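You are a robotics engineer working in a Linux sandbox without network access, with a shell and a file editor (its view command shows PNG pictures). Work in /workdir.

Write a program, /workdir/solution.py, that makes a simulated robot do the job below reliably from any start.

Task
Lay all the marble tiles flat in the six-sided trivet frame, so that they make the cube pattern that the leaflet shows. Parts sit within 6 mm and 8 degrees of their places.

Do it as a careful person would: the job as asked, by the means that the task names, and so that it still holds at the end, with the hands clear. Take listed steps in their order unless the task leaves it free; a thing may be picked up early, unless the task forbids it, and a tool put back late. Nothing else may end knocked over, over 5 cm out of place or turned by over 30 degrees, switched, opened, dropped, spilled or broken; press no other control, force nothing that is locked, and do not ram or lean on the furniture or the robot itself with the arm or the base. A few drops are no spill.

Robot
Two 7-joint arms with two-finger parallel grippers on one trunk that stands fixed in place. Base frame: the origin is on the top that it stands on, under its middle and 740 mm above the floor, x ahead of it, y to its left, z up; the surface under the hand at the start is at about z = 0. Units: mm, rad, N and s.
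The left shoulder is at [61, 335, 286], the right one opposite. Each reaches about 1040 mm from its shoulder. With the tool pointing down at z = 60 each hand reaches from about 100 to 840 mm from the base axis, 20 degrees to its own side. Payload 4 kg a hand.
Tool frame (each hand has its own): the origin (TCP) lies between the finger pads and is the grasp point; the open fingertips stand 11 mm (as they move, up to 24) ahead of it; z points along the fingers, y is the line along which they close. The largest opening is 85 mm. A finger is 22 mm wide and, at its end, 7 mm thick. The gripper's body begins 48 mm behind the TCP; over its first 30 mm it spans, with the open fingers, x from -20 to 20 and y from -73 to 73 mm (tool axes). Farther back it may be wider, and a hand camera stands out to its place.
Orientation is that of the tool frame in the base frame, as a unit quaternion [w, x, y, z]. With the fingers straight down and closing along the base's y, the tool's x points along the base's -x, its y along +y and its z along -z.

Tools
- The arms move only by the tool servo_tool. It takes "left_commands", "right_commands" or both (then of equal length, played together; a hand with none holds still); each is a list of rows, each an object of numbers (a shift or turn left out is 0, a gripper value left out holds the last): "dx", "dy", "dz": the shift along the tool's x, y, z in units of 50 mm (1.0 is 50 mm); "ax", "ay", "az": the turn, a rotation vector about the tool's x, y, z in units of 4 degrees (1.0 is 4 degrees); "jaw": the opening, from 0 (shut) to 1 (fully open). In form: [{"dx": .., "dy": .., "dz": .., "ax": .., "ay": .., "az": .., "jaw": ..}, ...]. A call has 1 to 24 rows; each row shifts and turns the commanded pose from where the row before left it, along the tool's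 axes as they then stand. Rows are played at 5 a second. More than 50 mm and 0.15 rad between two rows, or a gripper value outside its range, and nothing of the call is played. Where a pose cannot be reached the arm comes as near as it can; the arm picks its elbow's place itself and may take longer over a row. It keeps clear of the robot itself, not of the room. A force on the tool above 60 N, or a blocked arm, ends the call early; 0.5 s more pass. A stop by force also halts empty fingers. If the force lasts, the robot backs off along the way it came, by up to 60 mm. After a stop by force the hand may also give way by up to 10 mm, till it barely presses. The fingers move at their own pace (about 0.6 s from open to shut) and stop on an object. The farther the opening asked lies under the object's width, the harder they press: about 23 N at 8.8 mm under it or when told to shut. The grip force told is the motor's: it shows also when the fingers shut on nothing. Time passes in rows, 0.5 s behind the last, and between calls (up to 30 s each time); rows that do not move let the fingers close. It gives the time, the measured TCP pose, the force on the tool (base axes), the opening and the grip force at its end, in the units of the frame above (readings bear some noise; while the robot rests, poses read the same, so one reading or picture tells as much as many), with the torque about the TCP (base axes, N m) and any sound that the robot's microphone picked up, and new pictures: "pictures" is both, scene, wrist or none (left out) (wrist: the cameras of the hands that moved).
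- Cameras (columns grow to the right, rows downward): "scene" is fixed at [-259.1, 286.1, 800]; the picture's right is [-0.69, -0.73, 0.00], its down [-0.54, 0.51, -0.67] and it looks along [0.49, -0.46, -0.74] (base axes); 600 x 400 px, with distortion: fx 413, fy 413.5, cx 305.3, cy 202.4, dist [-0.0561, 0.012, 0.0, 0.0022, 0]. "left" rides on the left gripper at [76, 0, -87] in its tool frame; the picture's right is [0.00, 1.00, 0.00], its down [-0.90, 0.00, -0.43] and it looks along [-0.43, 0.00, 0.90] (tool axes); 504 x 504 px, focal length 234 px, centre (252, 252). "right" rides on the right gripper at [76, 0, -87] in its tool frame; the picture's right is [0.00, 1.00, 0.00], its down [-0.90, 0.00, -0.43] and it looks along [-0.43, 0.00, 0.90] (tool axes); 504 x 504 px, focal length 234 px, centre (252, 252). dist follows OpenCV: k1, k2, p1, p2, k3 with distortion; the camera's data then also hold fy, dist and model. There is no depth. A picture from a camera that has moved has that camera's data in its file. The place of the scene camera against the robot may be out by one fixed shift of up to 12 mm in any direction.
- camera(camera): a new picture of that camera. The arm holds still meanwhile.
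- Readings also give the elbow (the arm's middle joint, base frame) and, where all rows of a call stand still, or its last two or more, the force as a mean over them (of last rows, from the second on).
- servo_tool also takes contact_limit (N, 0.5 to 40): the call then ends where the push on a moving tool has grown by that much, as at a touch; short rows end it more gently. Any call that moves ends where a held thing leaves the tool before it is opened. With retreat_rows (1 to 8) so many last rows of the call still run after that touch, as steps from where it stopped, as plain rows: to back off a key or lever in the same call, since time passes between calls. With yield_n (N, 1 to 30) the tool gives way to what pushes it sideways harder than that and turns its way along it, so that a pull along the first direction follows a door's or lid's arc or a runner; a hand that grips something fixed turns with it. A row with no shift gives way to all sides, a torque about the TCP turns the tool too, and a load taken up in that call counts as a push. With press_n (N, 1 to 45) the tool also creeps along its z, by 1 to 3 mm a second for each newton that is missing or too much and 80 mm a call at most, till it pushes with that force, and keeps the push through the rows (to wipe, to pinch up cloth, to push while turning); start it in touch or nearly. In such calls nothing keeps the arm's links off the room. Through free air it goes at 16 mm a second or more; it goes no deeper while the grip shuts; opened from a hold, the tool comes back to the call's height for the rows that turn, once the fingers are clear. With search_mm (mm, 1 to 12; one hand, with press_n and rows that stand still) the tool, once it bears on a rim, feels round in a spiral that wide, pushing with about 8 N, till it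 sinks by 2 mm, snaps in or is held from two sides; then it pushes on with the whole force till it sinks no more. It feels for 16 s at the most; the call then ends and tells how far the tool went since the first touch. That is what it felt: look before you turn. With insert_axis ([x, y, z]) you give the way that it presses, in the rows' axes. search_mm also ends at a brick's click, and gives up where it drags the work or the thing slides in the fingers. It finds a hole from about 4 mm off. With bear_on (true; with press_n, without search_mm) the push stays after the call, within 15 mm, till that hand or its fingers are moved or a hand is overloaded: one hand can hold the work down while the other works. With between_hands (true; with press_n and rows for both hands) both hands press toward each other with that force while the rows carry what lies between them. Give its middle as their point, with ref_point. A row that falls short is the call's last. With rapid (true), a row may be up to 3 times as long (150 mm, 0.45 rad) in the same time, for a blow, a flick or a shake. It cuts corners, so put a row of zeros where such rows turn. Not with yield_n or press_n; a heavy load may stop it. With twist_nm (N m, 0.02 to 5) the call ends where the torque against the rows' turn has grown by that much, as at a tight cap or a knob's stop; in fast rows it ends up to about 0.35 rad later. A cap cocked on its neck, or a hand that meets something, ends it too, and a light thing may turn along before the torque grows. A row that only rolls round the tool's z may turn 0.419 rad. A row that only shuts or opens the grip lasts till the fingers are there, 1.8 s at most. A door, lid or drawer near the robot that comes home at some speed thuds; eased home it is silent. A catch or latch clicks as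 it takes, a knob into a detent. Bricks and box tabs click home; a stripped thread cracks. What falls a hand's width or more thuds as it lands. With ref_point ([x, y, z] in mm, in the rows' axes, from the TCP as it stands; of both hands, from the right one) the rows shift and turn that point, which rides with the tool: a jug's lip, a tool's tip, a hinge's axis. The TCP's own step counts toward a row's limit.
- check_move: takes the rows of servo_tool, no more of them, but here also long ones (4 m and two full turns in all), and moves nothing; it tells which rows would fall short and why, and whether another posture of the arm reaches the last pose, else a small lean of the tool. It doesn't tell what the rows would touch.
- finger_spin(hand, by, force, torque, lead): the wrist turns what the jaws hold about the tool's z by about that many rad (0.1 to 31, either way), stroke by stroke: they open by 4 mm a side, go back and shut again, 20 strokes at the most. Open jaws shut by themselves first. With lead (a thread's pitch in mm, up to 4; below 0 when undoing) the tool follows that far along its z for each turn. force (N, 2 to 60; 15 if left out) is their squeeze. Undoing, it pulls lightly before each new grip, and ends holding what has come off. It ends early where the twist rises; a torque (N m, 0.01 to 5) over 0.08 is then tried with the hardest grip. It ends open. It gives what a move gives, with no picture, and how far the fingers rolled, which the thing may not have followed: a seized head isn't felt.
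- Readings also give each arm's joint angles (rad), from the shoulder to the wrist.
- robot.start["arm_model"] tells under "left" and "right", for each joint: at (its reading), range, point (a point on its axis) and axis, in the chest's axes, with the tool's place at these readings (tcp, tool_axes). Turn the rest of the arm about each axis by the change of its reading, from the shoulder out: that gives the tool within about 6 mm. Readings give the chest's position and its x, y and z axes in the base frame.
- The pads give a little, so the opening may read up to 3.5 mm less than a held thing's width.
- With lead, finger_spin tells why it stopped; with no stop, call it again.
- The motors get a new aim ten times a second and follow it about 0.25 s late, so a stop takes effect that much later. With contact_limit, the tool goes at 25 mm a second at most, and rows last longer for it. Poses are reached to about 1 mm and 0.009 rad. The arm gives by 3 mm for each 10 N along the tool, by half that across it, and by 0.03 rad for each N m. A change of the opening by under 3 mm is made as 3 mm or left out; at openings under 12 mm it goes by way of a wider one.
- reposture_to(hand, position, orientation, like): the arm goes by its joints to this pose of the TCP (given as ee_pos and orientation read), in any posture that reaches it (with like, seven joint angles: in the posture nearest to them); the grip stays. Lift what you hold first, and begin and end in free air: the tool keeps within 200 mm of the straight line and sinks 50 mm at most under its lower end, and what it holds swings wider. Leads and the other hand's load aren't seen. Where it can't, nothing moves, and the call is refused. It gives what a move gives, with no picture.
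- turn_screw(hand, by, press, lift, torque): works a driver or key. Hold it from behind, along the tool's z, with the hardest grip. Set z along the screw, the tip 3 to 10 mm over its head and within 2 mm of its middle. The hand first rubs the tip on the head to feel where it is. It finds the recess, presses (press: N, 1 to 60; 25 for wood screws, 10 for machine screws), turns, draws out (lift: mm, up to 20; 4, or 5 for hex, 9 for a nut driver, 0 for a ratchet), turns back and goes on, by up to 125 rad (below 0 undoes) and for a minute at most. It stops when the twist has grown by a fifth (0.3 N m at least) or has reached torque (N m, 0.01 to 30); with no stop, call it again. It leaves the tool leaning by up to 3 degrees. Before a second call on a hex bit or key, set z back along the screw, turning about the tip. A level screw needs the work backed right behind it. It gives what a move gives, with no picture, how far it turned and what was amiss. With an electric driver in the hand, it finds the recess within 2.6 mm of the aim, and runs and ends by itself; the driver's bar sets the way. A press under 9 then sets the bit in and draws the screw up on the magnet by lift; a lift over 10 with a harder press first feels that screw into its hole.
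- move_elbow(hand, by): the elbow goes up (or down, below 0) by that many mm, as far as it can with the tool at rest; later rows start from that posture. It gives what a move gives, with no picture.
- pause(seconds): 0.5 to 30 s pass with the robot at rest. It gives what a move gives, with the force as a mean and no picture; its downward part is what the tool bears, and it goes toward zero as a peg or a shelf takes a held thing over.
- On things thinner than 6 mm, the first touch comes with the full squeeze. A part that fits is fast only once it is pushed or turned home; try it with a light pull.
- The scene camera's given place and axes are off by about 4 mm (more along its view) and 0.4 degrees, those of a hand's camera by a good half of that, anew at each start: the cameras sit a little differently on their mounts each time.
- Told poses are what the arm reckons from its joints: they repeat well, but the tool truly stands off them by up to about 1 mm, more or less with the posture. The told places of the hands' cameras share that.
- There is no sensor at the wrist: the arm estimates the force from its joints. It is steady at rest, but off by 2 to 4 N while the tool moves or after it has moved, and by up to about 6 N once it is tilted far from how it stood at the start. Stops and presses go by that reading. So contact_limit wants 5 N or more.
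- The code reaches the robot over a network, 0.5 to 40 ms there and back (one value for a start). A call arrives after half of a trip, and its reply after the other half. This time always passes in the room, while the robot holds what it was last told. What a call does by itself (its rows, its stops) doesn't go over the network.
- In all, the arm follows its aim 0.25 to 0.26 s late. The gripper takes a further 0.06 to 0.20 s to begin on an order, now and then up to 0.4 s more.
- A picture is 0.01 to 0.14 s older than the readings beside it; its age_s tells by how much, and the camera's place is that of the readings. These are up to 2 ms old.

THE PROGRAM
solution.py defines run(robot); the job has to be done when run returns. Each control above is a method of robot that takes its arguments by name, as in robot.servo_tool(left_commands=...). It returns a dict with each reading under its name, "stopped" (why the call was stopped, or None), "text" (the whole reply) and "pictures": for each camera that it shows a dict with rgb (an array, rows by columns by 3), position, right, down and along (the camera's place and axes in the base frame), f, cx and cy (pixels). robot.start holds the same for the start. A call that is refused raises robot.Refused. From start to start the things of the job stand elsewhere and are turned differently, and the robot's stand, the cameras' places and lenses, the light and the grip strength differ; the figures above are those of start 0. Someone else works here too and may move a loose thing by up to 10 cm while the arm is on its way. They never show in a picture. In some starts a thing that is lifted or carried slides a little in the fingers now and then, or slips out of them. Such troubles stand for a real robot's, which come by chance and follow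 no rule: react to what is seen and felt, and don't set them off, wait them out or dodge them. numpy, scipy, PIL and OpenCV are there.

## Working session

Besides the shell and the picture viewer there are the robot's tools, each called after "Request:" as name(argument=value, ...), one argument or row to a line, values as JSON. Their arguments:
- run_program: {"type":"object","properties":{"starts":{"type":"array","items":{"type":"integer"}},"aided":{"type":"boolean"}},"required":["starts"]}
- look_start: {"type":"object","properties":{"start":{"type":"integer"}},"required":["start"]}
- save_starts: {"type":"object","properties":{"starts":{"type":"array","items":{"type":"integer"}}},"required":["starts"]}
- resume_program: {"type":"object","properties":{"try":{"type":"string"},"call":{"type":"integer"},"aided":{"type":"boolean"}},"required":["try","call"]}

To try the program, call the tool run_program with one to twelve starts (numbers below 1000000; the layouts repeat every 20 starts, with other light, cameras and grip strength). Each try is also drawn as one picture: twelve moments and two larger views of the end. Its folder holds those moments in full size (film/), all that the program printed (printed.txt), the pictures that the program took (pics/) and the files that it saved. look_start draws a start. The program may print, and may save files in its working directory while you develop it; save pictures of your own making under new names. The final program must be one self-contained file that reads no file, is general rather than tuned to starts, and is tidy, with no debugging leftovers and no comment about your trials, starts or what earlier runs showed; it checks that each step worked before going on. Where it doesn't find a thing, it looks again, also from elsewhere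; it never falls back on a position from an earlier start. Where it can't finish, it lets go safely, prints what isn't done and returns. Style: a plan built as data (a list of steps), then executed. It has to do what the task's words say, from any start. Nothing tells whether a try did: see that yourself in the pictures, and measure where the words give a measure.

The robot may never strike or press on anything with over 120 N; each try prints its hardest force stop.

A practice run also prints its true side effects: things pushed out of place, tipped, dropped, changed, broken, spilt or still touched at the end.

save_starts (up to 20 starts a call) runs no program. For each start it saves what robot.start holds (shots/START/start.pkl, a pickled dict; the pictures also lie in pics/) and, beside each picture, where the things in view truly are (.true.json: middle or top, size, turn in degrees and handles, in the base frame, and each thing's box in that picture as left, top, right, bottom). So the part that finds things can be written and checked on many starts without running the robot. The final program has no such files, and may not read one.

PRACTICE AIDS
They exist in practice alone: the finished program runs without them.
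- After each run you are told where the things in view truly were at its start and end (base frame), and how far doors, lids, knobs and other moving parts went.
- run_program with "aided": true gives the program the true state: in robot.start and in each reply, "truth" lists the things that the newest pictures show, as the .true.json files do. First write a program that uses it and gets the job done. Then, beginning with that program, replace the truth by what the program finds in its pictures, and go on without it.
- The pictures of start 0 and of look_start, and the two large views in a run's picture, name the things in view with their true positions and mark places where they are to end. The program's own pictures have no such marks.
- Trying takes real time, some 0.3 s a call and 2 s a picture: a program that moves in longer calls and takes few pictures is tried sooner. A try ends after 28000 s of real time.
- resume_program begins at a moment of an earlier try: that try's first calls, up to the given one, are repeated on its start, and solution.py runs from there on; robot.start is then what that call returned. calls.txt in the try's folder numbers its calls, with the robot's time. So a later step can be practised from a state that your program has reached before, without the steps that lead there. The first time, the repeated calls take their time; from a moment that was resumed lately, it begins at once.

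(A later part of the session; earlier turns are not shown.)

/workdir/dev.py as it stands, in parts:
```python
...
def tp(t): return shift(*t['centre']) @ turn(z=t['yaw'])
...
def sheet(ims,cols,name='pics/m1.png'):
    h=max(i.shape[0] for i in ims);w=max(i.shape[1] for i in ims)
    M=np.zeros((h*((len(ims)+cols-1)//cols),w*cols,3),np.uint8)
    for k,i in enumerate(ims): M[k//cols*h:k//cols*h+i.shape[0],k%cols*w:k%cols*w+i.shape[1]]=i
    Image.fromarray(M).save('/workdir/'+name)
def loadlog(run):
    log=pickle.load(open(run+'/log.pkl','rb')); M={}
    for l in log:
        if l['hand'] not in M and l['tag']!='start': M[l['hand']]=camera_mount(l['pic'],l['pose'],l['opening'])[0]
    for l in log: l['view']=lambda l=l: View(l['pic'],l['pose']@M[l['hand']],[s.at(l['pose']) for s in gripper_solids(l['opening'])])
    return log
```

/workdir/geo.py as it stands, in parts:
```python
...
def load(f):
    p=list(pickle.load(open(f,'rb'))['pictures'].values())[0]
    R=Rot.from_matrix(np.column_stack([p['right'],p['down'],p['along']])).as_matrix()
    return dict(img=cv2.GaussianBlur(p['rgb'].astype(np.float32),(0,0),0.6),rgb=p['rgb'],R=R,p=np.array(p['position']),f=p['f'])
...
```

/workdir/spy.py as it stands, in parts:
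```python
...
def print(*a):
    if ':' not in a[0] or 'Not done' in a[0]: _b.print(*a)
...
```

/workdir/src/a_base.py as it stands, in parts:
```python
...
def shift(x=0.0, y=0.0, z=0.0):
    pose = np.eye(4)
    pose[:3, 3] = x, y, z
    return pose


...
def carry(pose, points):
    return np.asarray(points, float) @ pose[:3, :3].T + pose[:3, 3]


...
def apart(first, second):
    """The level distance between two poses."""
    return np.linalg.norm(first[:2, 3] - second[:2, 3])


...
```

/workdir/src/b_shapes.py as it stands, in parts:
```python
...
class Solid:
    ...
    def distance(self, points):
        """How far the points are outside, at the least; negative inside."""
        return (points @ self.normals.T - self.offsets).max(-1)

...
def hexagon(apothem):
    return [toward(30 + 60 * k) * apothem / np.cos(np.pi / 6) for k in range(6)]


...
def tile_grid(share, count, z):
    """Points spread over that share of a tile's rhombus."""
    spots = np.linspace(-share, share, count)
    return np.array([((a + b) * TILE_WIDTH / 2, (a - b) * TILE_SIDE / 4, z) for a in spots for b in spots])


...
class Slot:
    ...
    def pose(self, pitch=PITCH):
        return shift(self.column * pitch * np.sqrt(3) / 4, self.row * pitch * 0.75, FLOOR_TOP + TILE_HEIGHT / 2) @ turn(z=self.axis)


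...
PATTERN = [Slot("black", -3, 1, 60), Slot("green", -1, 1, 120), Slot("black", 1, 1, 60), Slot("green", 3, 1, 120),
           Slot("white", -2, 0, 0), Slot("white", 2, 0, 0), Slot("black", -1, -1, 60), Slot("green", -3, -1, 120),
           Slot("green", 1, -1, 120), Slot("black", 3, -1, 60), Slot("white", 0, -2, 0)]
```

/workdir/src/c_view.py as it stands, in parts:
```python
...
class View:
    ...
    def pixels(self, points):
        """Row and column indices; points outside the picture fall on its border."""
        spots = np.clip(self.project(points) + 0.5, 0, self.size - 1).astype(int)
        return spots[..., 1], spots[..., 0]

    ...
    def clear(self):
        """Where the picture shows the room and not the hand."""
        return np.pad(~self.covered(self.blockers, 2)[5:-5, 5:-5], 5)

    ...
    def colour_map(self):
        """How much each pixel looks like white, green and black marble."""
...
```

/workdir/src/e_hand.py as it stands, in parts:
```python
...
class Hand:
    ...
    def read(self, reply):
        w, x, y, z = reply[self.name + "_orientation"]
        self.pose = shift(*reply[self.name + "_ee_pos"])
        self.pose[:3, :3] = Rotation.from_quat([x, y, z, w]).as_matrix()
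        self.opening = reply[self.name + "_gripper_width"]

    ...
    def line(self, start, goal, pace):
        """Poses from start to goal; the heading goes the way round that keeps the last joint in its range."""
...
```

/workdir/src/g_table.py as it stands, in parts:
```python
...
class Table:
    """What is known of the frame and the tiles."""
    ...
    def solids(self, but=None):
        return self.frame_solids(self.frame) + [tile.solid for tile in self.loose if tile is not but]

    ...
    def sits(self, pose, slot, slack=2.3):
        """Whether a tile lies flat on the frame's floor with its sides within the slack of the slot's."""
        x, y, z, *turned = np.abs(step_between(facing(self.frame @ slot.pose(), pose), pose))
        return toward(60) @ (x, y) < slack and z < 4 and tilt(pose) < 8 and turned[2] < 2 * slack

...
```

```bash
cd /workdir && cat src/g_table.py; cat spy.py inj.py dev.py ed.py
```

```text
# ---------------------------------------------------------------- keeping track

WHOLE_TABLE = ((50, -540), (560, 540))


def around(centre, radius):
    return np.clip([centre - radius, centre + radius], *WHOLE_TABLE)


def facing(place, pose):
    """The place, turned end for end if that is nearer to how the pose lies."""
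    return place @ turn(z=180 * (place[:3, 0] @ pose[:3, 0] < 0))


class Table:
    """What is known of the frame and the tiles."""

    def __init__(self):
        self.frame, self.laid, self.loose, self.disproved = None, [], [], []

    def contents(self):
        return [Tile("white", FIXED_TILE)] + [Tile(slot.colour, slot.pose()) for slot in self.laid]

    def frame_solids(self, frame):
        return [solid.at(frame) for solid in FRAME_SOLIDS + [tile.solid for tile in self.contents()]]

    def solids(self, but=None):
        return self.frame_solids(self.frame) + [tile.solid for tile in self.loose if tile is not but]

    def missing(self):
        """How many tiles of each colour are neither laid nor known to lie anywhere."""
        return Counter(slot.colour for slot in PATTERN if slot not in self.laid) - Counter(tile.colour for tile in self.loose)

    def strays(self):
        """Loose tiles in or on the frame, the highest first."""
        outline = Solid.prism(hexagon(RIM_OUTSIDE), -10, 200).at(self.frame)
        return sorted((tile for tile in self.loose if outline.distance(carry(tile.pose, TILE_SKIN)).min() < -2),
                      key=lambda tile: -tile.pose[2, 3])

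    def measure_frame(self, guess, views, held=()):
        outline = sum((TILE_OUTLINE.at(slot.pose(), 0.3) for slot in self.laid), FRAME_OUTLINE)
        blockers = self.frame_solids(guess) + near([tile.solid for tile in self.loose], guess, 170) + list(held)
        pose, support = fit(outline, guess, views, (2.5, 2.5, 0.2, 0, 0, 1.5), blockers)
        return shift(*pose[:2, 3]) @ turn(z=heading(pose)), support

    def follow_frame(self, views, held=()):
        """Measures the frame anew, searching for it if it isn't where it was; tells how far its rim has moved."""
        before = self.frame
        pose, support = (None, 0.0) if before is None else self.measure_frame(before, views, held)
        note('   frame support', round(support, 2))  # DEV
        if support < SURE + 0.08:
            area = WHOLE_TABLE if before is None else around(before[:2, 3], 125)
            other = self.measure_frame(find_frame(views, area, self.contents()), views, held)
            note('   frame search', other[0][:2, 3].round(1), round(heading(other[0]), 1), round(other[1], 2))  # DEV
            if other[1] > support + 0.08:
                pose, support = other
        if support < SURE - 0.07:
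            raise Mishap("the frame isn't seen")
        self.frame = pose
        return np.inf if before is None else apart(before, pose) + 1.5 * abs(wrap(heading(pose) - heading(before)))

    def sits(self, pose, slot, slack=2.3):
        """Whether a tile lies flat on the frame's floor with its sides within the slack of the slot's."""
        x, y, z, *turned = np.abs(step_between(facing(self.frame @ slot.pose(), pose), pose))
        return toward(60) @ (x, y) < slack and z < 4 and tilt(pose) < 8 and turned[2] < 2 * slack

    def shows(self, slot, views):
        """Whether the views show a tile of the right colour lying flat in the slot."""
        place = self.frame @ slot.pose()
        blockers = [solid for solid in near(self.solids(), place) if solid.distance(place[:3, 3]) > 0]
        pose, support = measure_tile(place, views, blockers, 1.5)
        note('   shows', slot, step_between(place, pose).round(1), round(support, 2), colour_of(pose, views, blockers))  # DEV
        return support > SURE and self.sits(pose, slot, 2.8) and colour_of(pose, views, blockers) == slot.colour

    def add_missing(self, views, area, density, steepest):
        for tile in find_tiles(views, self.solids(), area, list(self.missing()), density, steepest):
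            if self.missing()[tile.colour] and sum(apart(tile.pose, pose) < 10 for pose in self.disproved) < 2:
                homes = [slot for slot in PATTERN if slot.colour == tile.colour and slot not in self.laid and self.sits(tile.pose, slot)]
                self.laid += homes
                self.loose += [] if homes else [tile]

    def take_stock(self, views, centre):
        """Finds the missing tiles round a point, and checks that the known ones there haven't moved."""
        for _ in range(2):
            if self.missing():
                self.add_missing(views, around(centre, 125), density=4, steepest=90)
            known = len(self.laid) + len(self.loose)
            self.laid = [slot for slot in self.laid if apart(self.frame @ slot.pose(), shift(*centre)) > 80 or self.shows(slot, views)]
            for tile in [tile for tile in self.loose if apart(tile.pose, shift(*centre)) < 80]:
                tile.pose, support = measure_tile(tile.pose, views, near(self.solids(but=tile), tile.pose), 2)
                if support < SURE:
                    self.loose.remove(tile)
            if known == len(self.laid) + len(self.loose):
                break


# ---------------------------------------------------------------- development only
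import pickle as _pickle, time as _time, builtins as _b
_OUT = open('log.txt', 'w'); LOG = []
np.set_printoptions(suppress=True, linewidth=200)
STATE = dict(slot=None, hit=[])
def print(*a):
    if ':' not in a[0] or 'Not done' in a[0]: _b.print(*a)
def note(*a):
    _b.print(*a, file=_OUT, flush=True)
    if a[0] == 'FILL': STATE['slot'] = a[1]
def tp(t): return shift(*t['centre']) @ turn(z=t['yaw'])
def truly(robot, P):
    return min([t for t in robot.truth or [] if 'marble' in t['name']] or [dict(centre=[0, 0, 0], tilt=0, yaw=0)], key=lambda t: np.linalg.norm(t['centre'] - P[:3, 3]))
INJECT = globals().get('INJECT', 0)
class Spy:
    def inject(s, kw):
        c = 'left' if 'left_commands' in kw else 'right'; rows = kw[c + '_commands']; L = s.last
        if not (INJECT and 36 < L[c + '_gripper_width'] < 40) or 'jaw' in rows[0] or STATE['slot'] in STATE['hit']: return None
        w, x, y, z = L[c + '_orientation']; P = shift(*L[c + '_ee_pos']); P[:3, :3] = Rotation.from_quat([x, y, z, w]).as_matrix(); P0 = P; ks = []
        F = [k[1] for k in s.known if k[0] == 'trive'][-1]; others = [t['centre'] for t in s.truth if 'marble' in t['name'] and apart(tp(t), P0) > 25]
        for k, row in enumerate(rows):
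            P = P @ motion(np.array([row.get(n, 0) for n in ('dx', 'dy', 'dz', 'ax', 'ay', 'az')]) * [50, 50, 50, 4, 4, 4])
            if (apart(P, shift(*F)) < 115 or any(apart(P, shift(*o)) < 40 for o in others)) and P[2, 3] > 60: ks.append(k)
        if not ks or s.rng.random() > INJECT * (0.6 if 'contact_limit' in kw else 1): return None
        k = s.rng.choice(ks); STATE['hit'].append(STATE['slot']); f = s.rng.uniform(.3, 1)
        rows = rows[:k] + [{n: v * f for n, v in rows[k].items()}]; rows[-1]['jaw'] = .65
        r = dict(s.r.servo_tool(**{c + '_commands': rows})); r[c + '_gripper_width'] = 0.0; r['stopped'] = 'INJECTED'; note('INJECTED')
        return r
    def __init__(s, robot):
        s.r, s.start, s.Refused, s.last, s.tag, s.truth, s.n = robot, robot.start, robot.Refused, robot.start, '', None, 0
        s.known = []; s.rng = np.random.default_rng(int(robot.start['pictures']['left']['rgb'].sum()))
    def __getattr__(s, name):
        def call(**kw):
            t = _time.time(); r = (name == 'servo_tool' and s.inject(kw)) or getattr(s.r, name)(**kw); s.n += 1
            if name == 'camera':
                c = kw['camera']; w, x, y, z = s.last[c + '_orientation']
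                P = shift(*s.last[c + '_ee_pos']); P[:3, :3] = Rotation.from_quat([x, y, z, w]).as_matrix()
                s.truth = r.get('truth')
                LOG.append(dict(tag=s.tag, hand=c, pose=P, opening=s.last[c + '_gripper_width'], pic=r['pictures'][c], truth=s.truth))
                odd = [(t['name'][:5], t['centre'], t['yaw'], t['tilt']) for t in s.truth or [] if ('marble' in t['name'] or 'frame' in t['name'])]
                new = [o for o in odd if not any(o[0] == k[0] and np.abs(np.subtract(o[1], k[1])).max() < 1.5 for k in s.known)]; s.known += new
                note(f'   #{s.n} pic {len(LOG) - 1}', *new[:3])
            elif name == 'check_move':
                note(f'   #{s.n} check', r['text'][:230].replace('\n', ' '))
            else:
                s.last = r; c = kw.get('hand') or ('left' if 'left_commands' in kw else 'right')
                extra = [l[:200] for l in r['text'].split('\n') if not l.startswith(('left_', 'right_', 'time_s', 'chest')) and 'joints allow' not in l]
                note(f'   #{s.n}', c[0], r['time_s'], r[c + '_ee_pos'], 'F', r[c + '_wrist_force'], 'w', r[c + '_gripper_width'], 'J', np.round(r[c + '_joint angles'], 1), f'{_time.time() - t:.1f}s', *extra)
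            return r
        return call
_run = run
def run(robot):
    try: _run(Spy(robot))
    finally: _pickle.dump(LOG, open('log.pkl', 'wb'))
INJECT = 0.65
import glob,pickle,time
from PIL import Image
for f in sorted(glob.glob('/workdir/src/*.py')): exec(compile(open(f).read(),f,'exec'))
np.set_printoptions(suppress=True,linewidth=200)
def tp(t): return shift(*t['centre']) @ turn(z=t['yaw'])
def draw(view,items,scale=2,gamma=.7):
    im=cv2.resize((255*(np.clip(view.image,0,255)/255.)**gamma).astype(np.uint8),None,fx=scale,fy=scale,interpolation=cv2.INTER_CUBIC)
    for o,col,bl in items:
        f=view.edges_near(o,bl,3)
        if f is None: continue
        for a,b in zip(view.project((o.middles-.5*o.halves)[f[0]]),view.project((o.middles+.5*o.halves)[f[0]])):
            cv2.line(im,tuple(((a+.5)*scale*16-8).astype(int).tolist()),tuple(((b+.5)*scale*16-8).astype(int).tolist()),col,1,cv2.LINE_AA,4)
    return im
def sheet(ims,cols,name='pics/m1.png'):
    h=max(i.shape[0] for i in ims);w=max(i.shape[1] for i in ims)
    M=np.zeros((h*((len(ims)+cols-1)//cols),w*cols,3),np.uint8)
    for k,i in enumerate(ims): M[k//cols*h:k//cols*h+i.shape[0],k%cols*w:k%cols*w+i.shape[1]]=i
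    Image.fromarray(M).save('/workdir/'+name)
def loadlog(run):
    log=pickle.load(open(run+'/log.pkl','rb')); M={}
    for l in log:
        if l['hand'] not in M and l['tag']!='start': M[l['hand']]=camera_mount(l['pic'],l['pose'],l['opening'])[0]
    for l in log: l['view']=lambda l=l: View(l['pic'],l['pose']@M[l['hand']],[s.at(l['pose']) for s in gripper_solids(l['opening'])])
    return log
import glob
def rep(old,new,count=1):
    hits=[f for f in sorted(glob.glob('/workdir/src/*.py'))+['/workdir/spy.py'] if old in open(f).read()]
    assert len(hits)==1,(hits,old[:80])
    s=open(hits[0]).read(); assert count==0 or s.count(old)==count,(s.count(old),old[:80])
    open(hits[0],'w').write(s.replace(old,new))
def between(a,b,new):
    hits=[f for f in sorted(glob.glob('/workdir/src/*.py')) if a in open(f).read()]
    assert len(hits)==1,(hits,a)
    s=open(hits[0]).read(); i=s.index(a); j=len(s) if b is None else s.index(b,i)
    open(hits[0],'w').write(s[:i]+new+s[j:])
```

```bash
cd /workdir && cat src/h_job.py
```

```text
# ---------------------------------------------------------------- working

class Worker:
    """Does the steps of the plan, with one hand at a time."""

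    def __init__(self, robot):
        self.hands = [Hand(robot, name) for name in ("left", "right")]
        self.hand = self.hands[0]
        self.table = Table()
        self.rng = np.random.default_rng(0)
        self.held = None                # the tile in the hand, with its pose in the tool's axes
        self.unclear = None             # a spot that has to be looked at before the work goes on
        self.overview, self.failed_poses, self.inspected = [], [], False

    def use(self, hand):
        for other in self.hands:
            if other is not hand:
                other.park()
        self.hand = hand
        return hand

    # Looking

    def survey(self):
        """Looks over the whole table, from a little elsewhere each time, for the frame and the tiles."""
        views = []
        for hand in self.hands:
            self.hand = hand
            hand.rise()
            for x, y, z in ((300, 330, 300), (335, 120, 280), (205, 130, 260), (215, 400, 280)):
                hand.move((tool_at(*[x, y * hand.side] + self.rng.uniform(-15, 15, 2), z), FAST), opening=FULLY_OPEN)
                views.append(hand.look())
            hand.park()
        table, self.overview, self.unclear = self.table, views, None
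        table.loose = []
        table.follow_frame(views)
        for density, steepest in ((0.5, 20), (1.5, 60)):
            if table.missing():
                table.add_missing(views, WHOLE_TABLE, density, steepest)
        note('survey', [(t.colour, t.pose[:3, 3].round().tolist()) for t in table.loose], table.missing())  # DEV

    def views_of(self, centre):
        choices = [(*viewpoints(hand, centre, self.rng), hand) for hand in self.hands]
        _, poses, hand = min(choices, key=lambda choice: choice[0] + 3 * (choice[2] is not self.hand))
        self.use(hand).rise()
        views = []
        for pose in poses:
            hand.move((pose, FAST), opening=FULLY_OPEN)
            views.append(hand.look())
        return views

    def look_around(self, centre):
        note('look around', centre.round())  # DEV
        views = self.views_of(centre)
        self.unclear = None
        if apart(self.table.frame, shift(*centre)) < 150:
            try:
                self.table.follow_frame(views)
            except Mishap:
                return self.survey()
        self.table.take_stock(views, centre)
        note('stock', len(self.table.laid), [(t.colour, t.pose[:3, 3].round().tolist()) for t in self.table.loose if apart(t.pose, shift(*centre)) < 150], self.table.missing())  # DEV

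    def catch_up(self):
        """After a mishap: gets the hand free, and finds out where everything is now."""
        if self.held:
            self.put_down()
        if self.unclear is not None:
            centre = self.unclear
            self.look_around(centre)
            if self.table.missing():
                self.look_around(centre)
        if self.table.missing():
            self.survey()

    # Choosing

    def reluctance(self, pose):
        """A cost for trying again what has already failed."""
        steps = [step_between(pose, failed) for failed in self.failed_poses]
        return 2.0 * sum(np.linalg.norm(step[:3]) < 15 and np.linalg.norm(step[3:]) < 20 for step in steps)

    def first_reachable(self, options):
        """The cheapest option, given as (cost, hand, tool poses, result), whose poses the arm can go through."""
        options = [list(option) for option in options if np.isfinite(option[0])]
        for _ in range(min(len(options), 20)):
            _, hand, poses, result = options.pop(int(np.argmin([option[0] for option in options])))
            self.use(hand)
            if hand.can_reach(*poses):
                return result
            for option in options:
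                option[0] += 0.7 * (option[1] is hand) * sum(
                    np.linalg.norm(step_between(*pair)) < 20 for pair in zip(option[2], poses)) / len(poses) * 2
        return None

    def choose_grip(self, tiles, slot):
        """A tile and a grip on it; with a slot, only such as let the same hand lay it there, and how."""
        options, beside_slot = [], Terrain(self.table.frame_solids(self.table.frame), 2)
        for tile in tiles:
            for grip in grips(tile.pose, Terrain(self.table.solids(but=tile), 1)):
                pick = tile.pose @ grip.tool
                ends = [(0.0, [], None)] if slot is None else []
                for way in (turn(), turn(z=180)) if slot and grip.fit_to_lay else ():
                    lay = self.table.frame @ slot.pose() @ way @ grip.tool
                    fall = max(0.0, -headroom(beside_slot, [lay], RELEASE_OPENING)[0])
                    ends.append((fall / 12 + apart(pick, lay) / 300, [shift(z=26) @ lay, lay], way))
                for hand, (cost, poses, way) in itertools.product(self.hands, ends):
                    cost += grip.cost + self.reluctance(pick) + 0.5 * (hand is not self.hand)
                    cost += sum(hand.strain(pose) for pose in [pick] + poses[1:])
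                    options.append((cost, hand, [above(pick), pick, shift(z=30) @ pick] + poses, (tile, grip, way)))
        return self.first_reachable(options)

    def free_spots(self):
        """Even places on the table or a board with room for a tile and the fingers, each with a cost."""
        terrain = Terrain(self.table.solids(), 55)
        ring = np.array([(*radius * toward(angle), 4) for radius in (15, 30, 42) for angle in range(0, 360, 20)])
        for x, y in itertools.product(range(190, 341, 25), range(-450, 451, 25)):
            pixels = [(view, view.pixels(ring + (x, y, 0))) for view in self.overview]
            unevenness = [np.ptp(view.image[where], axis=0).max() for view, where in pixels if view.clear[where].all()]
            if unevenness and not terrain.under(x, y):
                yield np.median(unevenness) / 10 + abs(y) / 150, shift(x, y)

    # Handling

    def pick(self, tile, grip):
        """Takes a tile, looking at it from above and again when the fingers stand round it."""
        hand, table = self.hand, self.table
        note('PICK', tile.colour, tile.pose[:3, 3].round(1), 'tilt', round(tilt(tile.pose)), hand.name, 'cost', round(grip.cost, 1), 'open', grip.opening, 'lean', round(tilt(grip.tool)), grip.fit_to_lay)  # DEV
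        self.unclear = tile.pose[:2, 3]
        blockers, planned = near(table.solids(but=tile), tile.pose), tile.pose
        hand.go((above(planned @ grip.tool), FAST), opening=grip.opening)
        views = [hand.look()]
        self.confirm(tile, views, blockers, 3)
        goal = facing(tile.pose, planned) @ grip.tool
        self.failed_poses.append(goal)
        hand.go((goal @ shift(z=-20), STEADY))
        hand.go((goal, SLOW), contact_limit=8)
        self.confirm(tile, [hand.look()], blockers, 1.5)
        hand.move(opening=0)
        if abs(hand.opening - TILE_WIDTH) > 2.5:
            hand.move(opening=max(grip.opening, min(hand.opening + 5, FULLY_OPEN)))
            raise Mishap("the fingers didn't close on two sides of the tile")
        along, _, down, _, pitch, _ = step_between(hand.pose @ shift(z=TIP), tile.pose @ grip.tool @ shift(z=TIP))
        self.held = Tile(tile.colour, shift(along, 0, down + TIP) @ turn(y=pitch) @ shift(z=-TIP) @ np.linalg.inv(grip.tool))
        self.failed_poses.pop()
        table.loose.remove(tile)

    def confirm(self, tile, views, blockers, doubt):
        pose, support = measure_tile(tile.pose, views, blockers, doubt)
        colour = colour_of(pose, views, blockers)
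        note('   confirm', step_between(tile.pose, pose).round(1), round(support, 2), colour)  # DEV
        if support < SURE - 0.07 or colour not in (tile.colour, "white", None):
            self.table.loose.remove(tile)
            self.table.disproved.append(tile.pose)
            raise Mishap(f"the {tile.colour} tile isn't where it was seen")
        tile.pose = pose

    def bring(self, *legs, **limits):
        """Moves with a tile in the hand; tells whether the tool arrived."""
        arrived = self.hand.move(*legs, **limits)
        self.unclear = (self.hand.pose @ self.held.pose)[:2, 3]
        if self.hand.opening < TILE_WIDTH - 6:
            self.held = None
            raise Mishap("the tile slipped out of the fingers")
        return arrived

    def carry_over(self, goal):
        """Carries the tile to above a tool pose, no higher than it takes to clear everything."""
        hand = self.hand
        clear = 8 + max(solid.top for solid in self.table.solids())
        start, end = (shift(z=clear - self.held.solid.at(pose).corners[:, 2].min()) @ pose for pose in (hand.aim, goal))
        height = max(start[2, 3], end[2, 3], hand.aim[2, 3])
        if not self.bring((at_height(start, height), GENTLE), (end, STEADY)):
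            hand.lift(height + 5)
            if not self.bring((end, STEADY)):
                raise Mishap("the way with the tile is blocked")

    def check_held(self, view):
        """Follows the tile if it has slid or tipped in the fingers; tells how far it has."""
        pads, in_pads = self.hand.pose @ shift(z=TIP), shift(z=-TIP) @ self.held.pose
        slid, tipped = (fit(TILE_OUTLINE.at(in_pads), pads, [view], spread)
                        for spread in ((3, 0.4, 0.2, 0.3, 0.3, 0.4), (4, 0.4, 1.5, 0.3, 5, 0.4)))
        pose, support = tipped if slid[1] < min(0.6, tipped[1] - 0.2) else slid
        along, _, down, _, pitch, _ = step_between(pads, pose) * (support > SURE - 0.07)
        note('   held', round(slid[1], 2), round(tipped[1], 2), np.round([along, down, pitch], 1), (shift(along, 0, down + TIP) @ turn(y=pitch) @ in_pads)[:3, 3].round(1) - carry(np.linalg.inv(self.hand.pose), truly(self.hand.robot, pads)['centre']).round(1), truly(self.hand.robot, pads)['tilt'])  # DEV
        self.held.pose = shift(along, 0, down + TIP) @ turn(y=pitch) @ in_pads
        return np.linalg.norm([along, down, pitch / 2])

    def check_aim(self):
        """Measures the held tile and the frame in one picture; tells by how much they have moved."""
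        view = self.hand.look()
        slid = self.check_held(view)
        return slid + self.table.follow_frame([view], [self.held.solid.at(self.hand.pose)])

    def way_into(self, slot, way):
        """The legs into a slot: down beside the neighbours, up against them, down inside the rim, and a hair back.

        They end where the fingertips stand just above the neighbours, or the tile just above the floor.
        """
        frame, tool = self.table.frame, way @ np.linalg.inv(self.held.pose)
        snug, place = (frame @ slot.pose(pitch) for pitch in (TILE_SIDE, PITCH))
        aside = way_in(snug, [tile.solid.at(frame) for tile in self.table.contents()]) @ snug
        last = max(1.0, 1.2 - headroom(Terrain(self.table.frame_solids(frame), 2), [place @ tool], RELEASE_OPENING, TILE_WIDTH)[0])
        over_rim = max(last, RIM_TOP - FLOOR_TOP + 4)
        return [(shift(z=height) @ pose @ tool, pace) for pose, height, pace in (
            (aside, over_rim, SLOW), (snug, over_rim, CREEP), (snug, max(last, 7), SLOW), (place, last, CREEP))]

    def insert(self, slot, way):
        hand, table = self.hand, self.table
        for attempt in range(5):
            self.carry_over(self.way_into(slot, way)[0][0])
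            if self.check_aim() > 6:
                continue
            legs = self.way_into(slot, way)
            stray = shift(*self.rng.normal(size=2) * min(attempt, 2) * 0.4)
            self.bring((at_height(legs[0][0], hand.aim[2, 3]), SLOW), *[(stray @ pose, pace) for pose, pace in legs], contact_limit=10)
            down = hand.pose[2, 3] < legs[-1][0][2, 3] + 2
            if down and self.check_aim() < 4:
                break
        else:
            raise Mishap("the tile doesn't go into its slot")
        self.let_go()
        views = [hand.look()]
        table.follow_frame(views)
        if not table.shows(slot, views):
            raise Mishap("the tile doesn't lie flat in its slot")
        table.laid.append(slot)
        self.unclear = None

    def let_go(self):
        self.hand.move(opening=RELEASE_OPENING)
        self.held = None
        self.hand.rise()

    def put_down(self):
        """Sets the held tile down on a free spot, as flat as the hand can lean."""
        hand, options = self.hand, []
        up = self.held.pose[:3, 2] * -np.sign(self.held.pose[2, 2])
        lean = np.clip(np.degrees(np.arctan2(up[0], -up[2])), -40, 40)
        for (cost, spot), angle in itertools.product(self.free_spots(), (0, 40, -40, 80, -80)):
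            pose = tool_at(0, 0, 0, hand.outward(spot[:2, 3]) + angle) @ turn(y=lean)
            corners = self.held.solid.at(pose).corners
            pose = spot @ shift(*-corners[:, :2].mean(0), -corners[:, 2].min()) @ pose
            options.append((cost + hand.strain(pose) + apart(pose, hand.pose) / 300
                            + min(other.strain(tool_at(*spot[:2, 3], 40, other.outward(spot[:2, 3]))) for other in self.hands),
                            hand, [shift(z=30) @ hand.aim, shift(z=40) @ pose, pose], pose))
        goal = self.first_reachable(options)
        note('PUT DOWN', goal is not None and goal[:3, 3].round(), round(lean))  # DEV
        try:
            if goal is not None:
                self.carry_over(goal)
        finally:
            if self.held:
                self.set_down()

    def set_down(self):
        """Lowers the held tile till it touches, and lets go."""
        hand = self.hand
        goal = shift(z=-self.held.solid.at(hand.aim).corners[:, 2].min()) @ hand.aim
        self.bring((shift(z=BOARD_TOP + 3) @ goal, SLOW), (goal, CREEP), contact_limit=6)
        tile = Tile(self.held.colour, hand.pose @ self.held.pose)
        self.let_go()
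        if tilt(tile.pose) < 5 and tile.pose[2, 3] < FLOOR_TOP + 5:
            self.table.loose.append(tile)
            self.unclear = None

    def push(self, tile, goals):
        """Pushes a tile that lies flat toward the first of the goals that it can, with the side of the shut fingers."""
        solids, options = self.table.solids(but=tile), []
        wide, narrow = Terrain(solids, 1), Terrain(solids, -3)
        for rank, goal in enumerate(goals):
            step = step_between(tile.pose, goal)
            x, y, z = carry_all(tile.pose @ motions(np.linspace(0, step, 6)), TILE_SKIN)
            if (narrow.under(x, y) - z).max() > 4:
                continue
            for across, along, way in itertools.product((30, -30, 150, -150), (0, 8, -8), (0, 180)):
                middle = -TILE_SIDE / 4 * np.sign(np.sin(np.radians(2 * across)))
                finger = (turn(z=across) @ shift(middle + along, -TILE_WIDTH / 2 - 6.7, 3 + fingertip(0)) @ turn(z=way) @ DOWN)
                forward = toward(across + 90)
                square = forward @ step[:2] / (np.linalg.norm(step[:2]) + 1e-6)
                start, end = tile.pose @ shift(*-3.5 * forward) @ finger, goal @ finger
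                if square > 0.45 and headroom(wide, [start, end], 0).min() > 1:
                    options += [(3 * rank - 3 * square + abs(along) / 8 + hand.strain(start) + self.reluctance(start),
                                 hand, [above(start), start, end], (start, tile.pose @ finger, end)) for hand in self.hands]
        poses = self.first_reachable(options)
        if poses is None:
            return False
        hand, self.unclear = self.hand, tile.pose[:2, 3]
        note('PUSH', tile.pose[:3, 3].round(1), step_between(poses[1], poses[2]).round(1))  # DEV
        self.failed_poses.append(poses[0])
        self.table.loose.remove(tile)
        hand.go((above(poses[0]), FAST), (poses[0] @ shift(z=-20), STEADY), opening=0)
        hand.go((poses[0], SLOW), contact_limit=8)
        hand.move((poses[1], CREEP), (poses[2], CREEP), contact_limit=8)
        hand.move((shift(*(poses[0] - poses[1])[:3, 3] / 2) @ hand.aim, SLOW))
        hand.rise()
        return True

    # The steps

    def fill(self, slot):
        """One go at a slot: lays a tile there, or does what has to be done first."""
        self.catch_up()
        table, self.inspected = self.table, False
        if slot in table.laid:
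            return
        note('FILL', slot)  # DEV
        self.hand.rise()
        strays = table.strays()[:1]
        tiles = strays or [tile for tile in table.loose if tile.colour == slot.colour]
        if not tiles:
            raise Mishap(f"no {slot.colour} tile is seen")
        on_floor = strays and tilt(tiles[0].pose) < 5 and tiles[0].pose[2, 3] < LAID_TOP - 5
        homes = [facing(table.frame @ other.pose(), tiles[0].pose) for other in PATTERN
                 if other.colour == tiles[0].colour and other not in table.laid and table.sits(tiles[0].pose, other, 18)]
        if on_floor and self.push(tiles[0], homes):
            return
        choice = tiles[0].colour == slot.colour and self.choose_grip(tiles, slot)
        if choice:
            self.pick(*choice[:2])
            return self.insert(slot, choice[2])
        choice = self.choose_grip(tiles, None)
        if choice:
            self.pick(*choice[:2])
            return self.put_down()
        if not self.push(tiles[0], [shift(*18 * toward(angle)) @ tiles[0].pose for angle in self.rng.permutation(range(0, 360, 15))]):
            self.unclear = tiles[0].pose[:2, 3]
            raise Mishap(f"no {tiles[0].colour} tile can be gripped")

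    def inspect(self):
        self.unclear = self.table.frame[:2, 3]
        self.catch_up()
        self.inspected = True

    def withdraw(self):
        if self.held:
            self.put_down()
        for hand in self.hands:
            hand.park()


# ---------------------------------------------------------------- the plan

@dataclass
class Step:
    name: str
    act: Callable
    done: Callable
    tries: int


def make_plan(worker):
    table = worker.table
    return [
        *(Step(f"bring the {hand.name} arm into its working posture", partial(hand.stand_ready, worker.rng),
               lambda hand=hand: hand.ready, 3) for hand in worker.hands),
        Step("find the frame and the tiles", worker.survey, lambda: table.frame is not None, 3),
        *(Step(f"lay tile {number} ({slot.colour})", partial(worker.fill, slot),
               lambda slot=slot: slot in table.laid, 10) for number, slot in enumerate(PATTERN, 1)),
        Step("inspect the pattern", worker.inspect, lambda: worker.inspected, 4),
        Step("take the hands away", worker.withdraw, lambda: all(hand.parked for hand in worker.hands), 3),
    ]


def run(robot):
    plan = make_plan(Worker(robot))
    while step := next((step for step in plan if step.tries and not step.done()), None):
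        step.tries -= 1
        try:
            step.act()
        except (Mishap, robot.Refused) as trouble:
            print(f"{step.name}: {trouble}")
            note('MISHAP', step.name, trouble)  # DEV
    undone = [step.name for step in plan if not step.done()]
    print("Not done: " + "; ".join(undone) if undone else "All tiles lie in the frame in the cube pattern.")
```

```bash
cd /workdir && ls; ls runs | tail -20; ls shots | head -30; cat t12.py; python - <<'E'
import json,glob
t=json.load(open(glob.glob('/workdir/shots/0/pics/*scene*.true.json')[0]))
print(t if not isinstance(t,list) else t[:5])
E
```

```text
__pycache__
aided.py
aided2.py
dev.py
ed.py
ev.py
geo.py
geo2.py
inj.py
lg.sh
lib0.py
mk.sh
mont.py
pics
runs
shots
solution.py
spy.py
src
st.py
start0
t10.py
t11.py
t12.py
t3.py
t4.py
t5.py
t6.py
t7.py
t8.py
t9.py
t_fit.py
t_pad.py
t_pad2.py
x_common.py
x_drag.py
006_start14
006_start18
006_start3
006_start5
006_start8
007_start11
007_start14
007_start3
007_start8
008_start1
009_start0
009_start1
009_start3
009_start8
010_start2
010_start3
010_start4
010_start5
010_start6
010_start7
0
1
10
11
12
13
14
15
16
17
18
19
2
3
4
5
6
7
8
9
exec(open('dev.py').read())
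def note(*a): pass
import sys
for run,ks in (('010_start4',range(102,110)),('010_start7',range(133,137))):
    log=loadlog('runs/'+run)
    for k in ks:
        l=log[k]; v=l['view'](); tr=l['truth']
        F=shift(z=-16)@tp([t for t in tr if 'frame' in t['name']][0]); T=Table(); T.frame=F
        T.laid=[s for s in PATTERN if any('marble' in t['name'] and T.sits(tp(t),s) for t in tr)]
        P,s=T.measure_frame(F,[v]); p=l['pic']
        C=shift(*p['position']); C[:3,:3]=Rotation.from_matrix(np.column_stack([p['right'],p['down'],p['along']])).as_matrix()
        O=sum((TILE_OUTLINE.at(slot.pose(), 0.3) for slot in T.laid), FRAME_OUTLINE)
        Q,s2=fit(O,P,[v],(3,3,3,.5,.5,1),T.frame_solids(F))
        print(run,k,l['hand'][0],l['pose'][:3,3].round(),round(heading(l['pose'])),(P-F)[:2,3].round(1),round(s,2),(Q-F)[:3,3].round(1),round(s2,2),'told',(np.linalg.inv(l['pose'])@C)[:3,3].round(1),'cal',camera_mount(p,l['pose'],l['opening'])[0][:3,3].round(1),(np.linalg.inv(l['pose'])@v.pose)[:3,3].round(1),p['f'],p.get('age_s'))
    del log
{'time_s': 0.0, 'things': [{'name': 'trivet frame', 'centre': [260.0, -60.0, 16.0], 'size': [167.0, 193.0, 32.0], 'yaw': -94.0, 'tilt': 0, 'foot_top_z': [0.0, 32.0], 'box': [223, 202, 304, 268]}, {'name': 'white marble tile', 'centre': [244.0, 216.0, 17.0], 'size': [70.0, 44.0, 18.0], 'yaw': -85.0, 'tilt': 0, 'foot_top_z': [8.0, 26.0], 'box': [151, 294, 182, 321]}, {'name': 'white marble tile', 'centre': [244.0, 106.0, 17.0], 'size': [70.0, 44.0, 18.0], 'yaw': -86.0, 'tilt': 0, 'foot_top_z': [8.0, 26.0], 'box': [196, 265, 224, 289]}, {'name': 'white marble tile', 'centre': [319.0, 106.0, 17.0], 'size': [70.0, 44.0, 18.0], 'yaw': -90.0, 'tilt': 0, 'foot_top_z': [8.0, 26.0], 'box': [177, 245, 206, 267]}, {'name': 'green marble tile', 'centre':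 [165.0, 246.0, 17.0], 'size': [70.0, 44.0, 18.0], 'yaw': -84.0, 'tilt': 0, 'foot_top_z': [8.0, 26.0], 'box': [158, 328, 190, 359]}, {'name': 'green marble tile', 'centre': [184.0, -416.0, 17.0], 'size': [70.0, 44.0, 18.0], 'yaw': -131.0, 'tilt': 0, 'foot_top_z': [8.0, 26.0], 'box': [371, 170, 392, 184]}, {'name': 'green marble tile', 'centre': [164.0, -333.0, 17.0], 'size': [70.0, 44.0, 18.0], 'yaw': 10.0, 'tilt': 0, 'foot_top_z': [8.0, 26.0], 'box': [358, 188, 379, 204]}, {'name': 'green marble tile', 'centre': [333.0, 237.0, 17.0], 'size': [70.0, 44.0, 18.0], 'yaw': 43.0, 'tilt': 0, 'foot_top_z': [8.0, 26.0], 'box': [121, 275, 154, 296]}, {'name': 'black marble tile', 'centre': [286.0, -403.0, 17.0], 'size': [70.0, 44.0, 18.0], 'yaw': -16.0, 'tilt': 0, 'foot_top_z': [8.0, 26.0], 'box': [346, 151, 361, 171]}, {'name': 'black marble tile', 'centre': [155.0, 124.0, 17.0], 'size': [70.0, 44.0, 18.0], 'yaw': -14.0, 'tilt': 0, 'foot_top_z': [8.0, 26.0], 'box': [217, 294, 238, 325]}, {'name': 'black marble tile', 'centre': [141.0, -218.0, 17.0], 'size': [70.0, 44.0, 18.0], 'yaw': -56.0, 'tilt': 0, 'foot_top_z': [8.0, 26.0], 'box': [337, 213, 355, 238]}, {'name': 'black marble tile', 'centre': [320.0, -250.0, 17.0], 'size': [70.0, 44.0, 18.0], 'yaw': -86.0, 'tilt': 0, 'foot_top_z': [8.0, 26.0], 'box': [295, 172, 314, 190]}, {'name': 'trivet leaflet', 'centre': [527.0, -88.0, 133.0], 'size': [420.0, 193.0, 265.0], 'yaw': -79.0, 'tilt': 0, 'foot_top_z': [0.0, 265.0], 'box': [101, 49, 285, 240]}, {'name': 'second tile board', 'centre': [245.0, -305.0, 4.0], 'size': [225.0, 225.0, 8.0], 'yaw': -90.0, 'tilt': 0, 'foot_top_z': [0.0, 8.0], 'box': [280, 149, 385, 237]}, {'name': 'first tile board', 'centre': [244.0, 161.0, 4.0], 'size': [225.0, 225.0, 8.0], 'yaw': -90.0, 'tilt': 0, 'foot_top_z':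 [0.0, 8.0], 'box': [119, 235, 263, 369]}]}
```

```bash
cd /workdir && cat > t13.py <<'E'
exec(open('dev.py').read())
import json
ims=[]
for s in range(20):
    T={}
    th=json.load(open(glob.glob(f'/workdir/shots/{s}/pics/*scene*.true.json')[0]))['things']
    im=np.full((300,440,3),255,np.uint8)
    def px(p): return np.c_[220-p[:,1]*.4,300-p[:,0]*.4].astype(np.int32)
    for t in th:
        a,b=np.array(t['size'][:2])/2
        pts=[(a,0,0),(0,b,0),(-a,0,0),(0,-b,0)] if 'marble' in t['name'] else [(*p,0) for p in hexagon(83)] if 'frame' in t['name'] else [(a,b,0),(-a,b,0),(-a,-b,0),(a,-b,0)]
        cv2.polylines(im,[px(carry(tp(t),pts))],True,(255,0,0) if 'leaf' in t['name'] else (0,0,0),1)
    cv2.putText(im,str(s),(5,20),0,.6,(0,0,255)); cv2.line(im,(0,140),(440,140),(0,200,0))
    ims.append(im)
sheet(ims,4)
E
python t13.py
```

```text
(no output)
```

View /workdir/pics/m1.png

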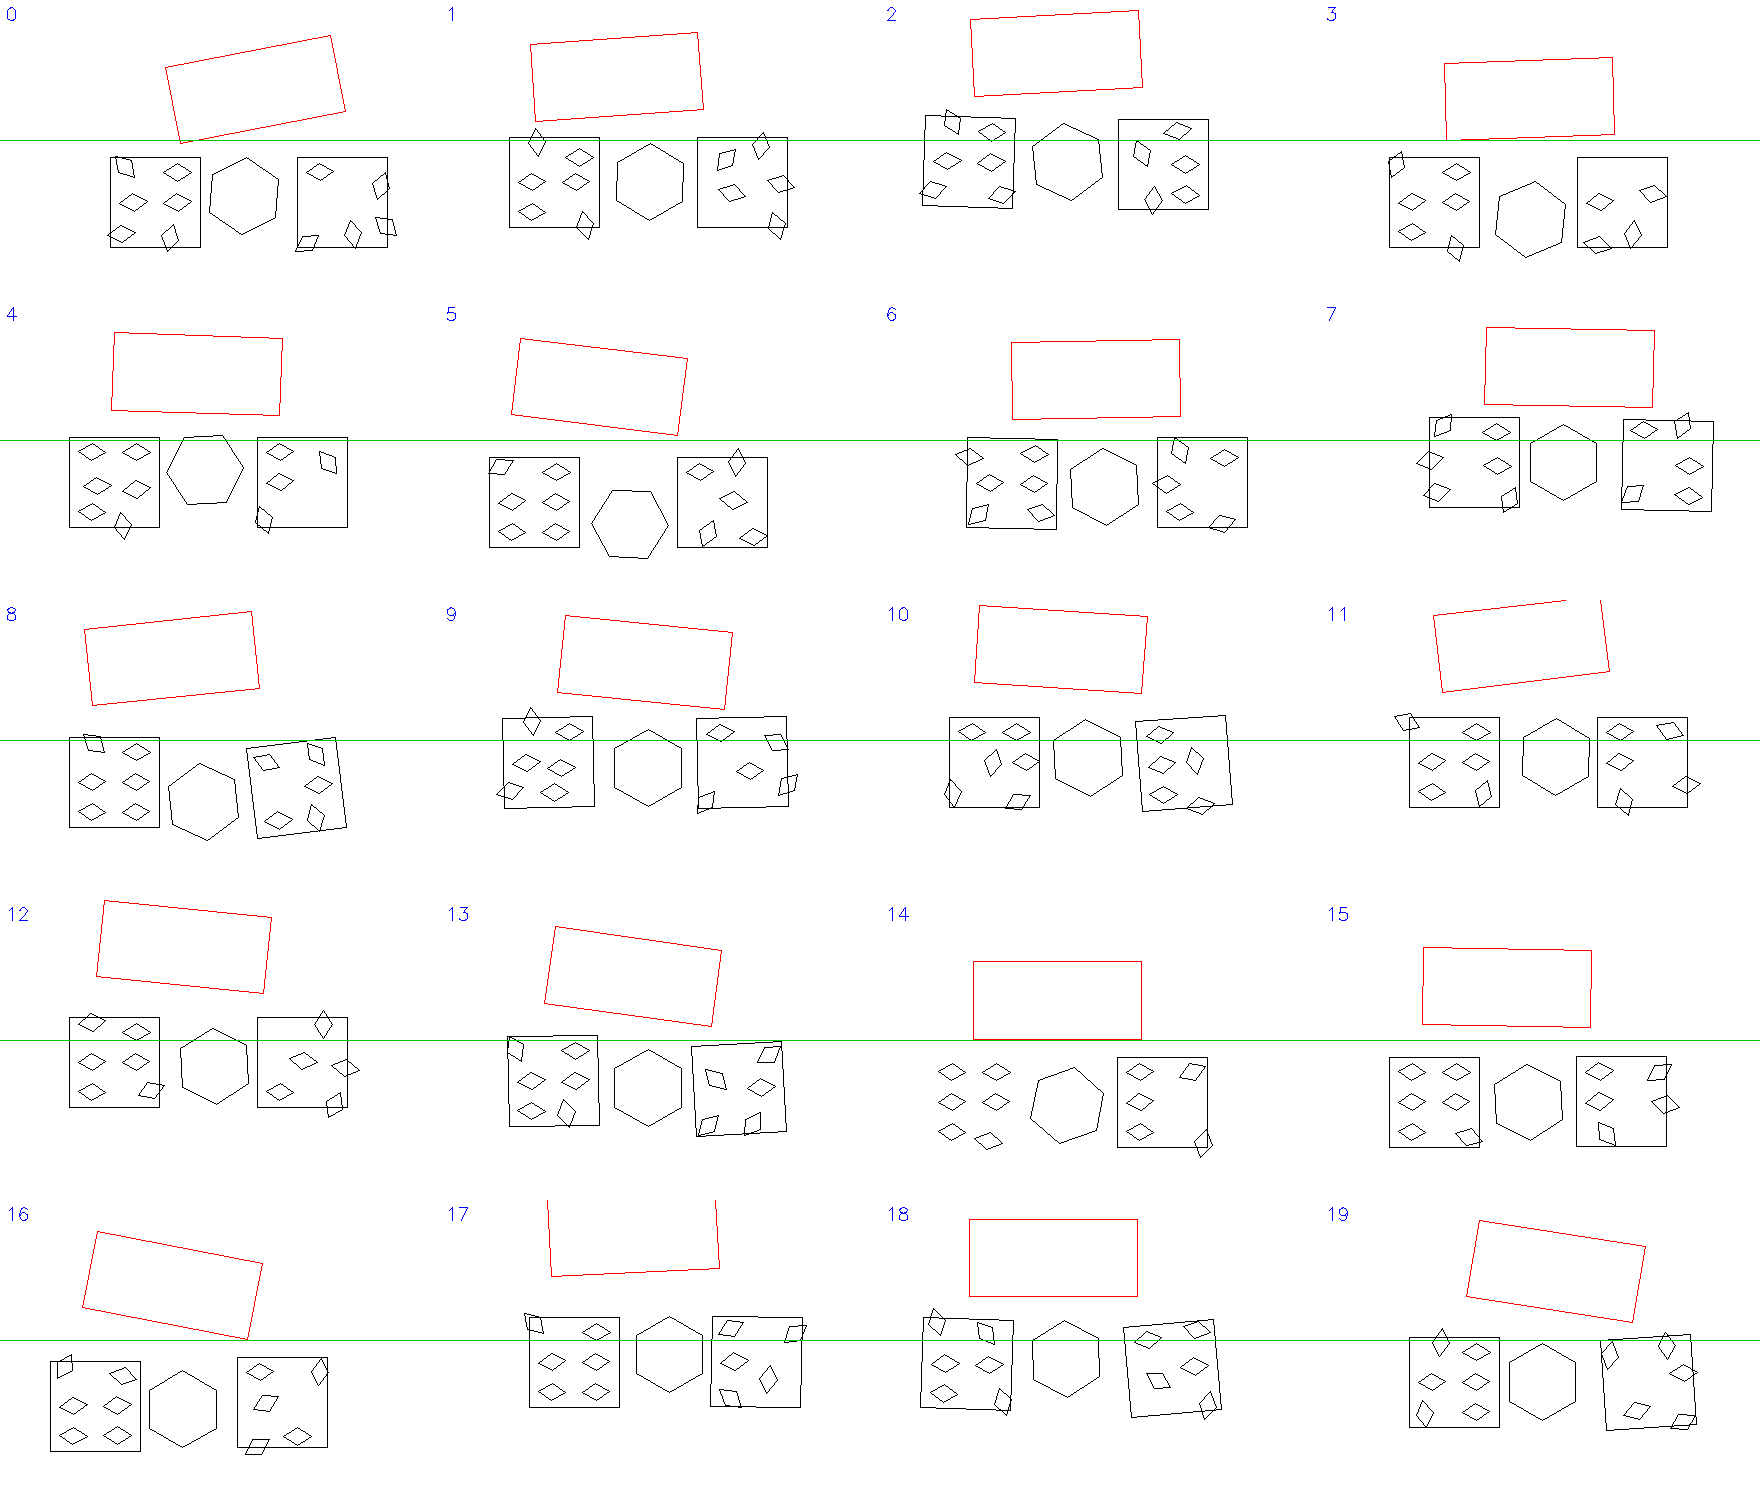

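```bash
cd /workdir && cat > t14.py <<'E'
exec(open('dev.py').read())
def note(*a): pass
import sys
R=[];ims=[]
for run in sorted(glob.glob('runs/009*')+glob.glob('runs/010*')):
    log=loadlog(run)
    n=0
    for k,l in enumerate(log):
        tr=l['truth']; fr=[t for t in tr if 'frame' in t['name']]
        if not fr or not (l['opening']>80 or 43<l['opening']<46.5) or l['pose'][2,3]<100: continue
        F=shift(z=-16)@tp(fr[0]); T=Table(); T.frame=F
        if apart(F,l['pose'])>200: continue
        ts=[t for t in tr if 'marble' in t['name']]
        T.laid=[s for s in PATTERN if any(T.sits(tp(t),s) and t['tilt']<3 for t in ts)]
        if sum(apart(tp(t),F)<100 for t in ts)!=len(T.laid): continue
        v=l['view']()
        ref=np.percentile(v.image[...,1][v.clear],55)
        for s in PATTERN:
            P=F@s.pose(); bl=[so for so in T.solids() if so.distance(P[:3,3])>0]
            pts=carry(P,tile_grid(.7,6,7)); sh=v.clear[v.pixels(pts)]
            if sh.mean()<.5: continue
            px=v.pixels(pts[sh])
            R.append((run[5:],k,s.colour if s in T.laid else 'empty',len(T.laid),*np.median(v.image[px],0),ref,*v.colour_map[px].mean(0)))
        if len(T.laid)>=6 and len(T.laid)<11 and n<2 and k%3==0: n+=1; ims.append(l['pic']['rgb'][::2,::2] if 0 else cv2.resize(l['pic']['rgb'],(380,380)))
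    del log
pickle.dump(R,open('pics/slots.pkl','wb')); sheet(ims[:16],4)
E
time python t14.py; python - <<'E'
import pickle,numpy as np
np.set_printoptions(suppress=True,linewidth=200,precision=2)
R=pickle.load(open('/workdir/pics/slots.pkl','rb'))
for c in ('empty','black','green','white'):
    A=np.array([r[4:] for r in R if r[2]==c]); q=[0,1,10,50,90,99,100]
    print(c,len(A)); print('  bright',np.percentile(A[:,1]/A[:,3],q)); print('  r-b',np.percentile((A[:,0]-A[:,2])/(A[:,:3].max(1)+15),q))
    for i in range(3): print('  share',i,np.percentile(A[:,4+i],q))
E
```

```text
empty 1544
  bright [0.13 0.42 0.61 0.81 1.01 1.12 1.24]
  r-b [-0.04 -0.03  0.02  0.09  0.15  0.5   0.66]
  share 0 [0.   0.   0.   0.   0.21 0.54 0.84]
  share 1 [0.  0.  0.  0.  0.  0.  0.2]
  share 2 [0.   0.   0.   0.11 0.39 0.73 1.  ]
black 888
  bright [0.18 0.22 0.26 0.34 0.59 1.48 1.91]
  r-b [-0.11 -0.1  -0.05  0.04  0.07  0.1   0.15]
  share 0 [0.   0.   0.   0.   0.17 0.71 1.  ]
  share 1 [0.   0.   0.   0.   0.   0.   0.08]
  share 2 [0.   0.   0.43 1.   1.   1.   1.  ]
green 1038
  bright [0.39 0.51 0.59 0.73 0.95 1.67 1.91]
  r-b [-0.33 -0.32 -0.27 -0.2  -0.12  0.01  0.03]
  share 0 [0.   0.   0.   0.   0.23 0.79 1.  ]
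  share 1 [0.   0.16 0.71 1.   1.   1.   1.  ]
  share 2 [0.   0.   0.   0.   0.   0.   0.11]
white 550
  bright [0.17 1.02 1.21 1.41 1.62 1.85 2.14]
  r-b [-0.06 -0.05 -0.    0.07  0.09  0.13  0.13]
  share 0 [0.   0.28 0.76 1.   1.   1.   1.  ]
  share 1 [0. 0. 0. 0. 0. 0. 0.]
  share 2 [0. 0. 0. 0. 0. 0. 1.]
real	0m43.708s
user	0m40.635s
sys	0m2.931s
```

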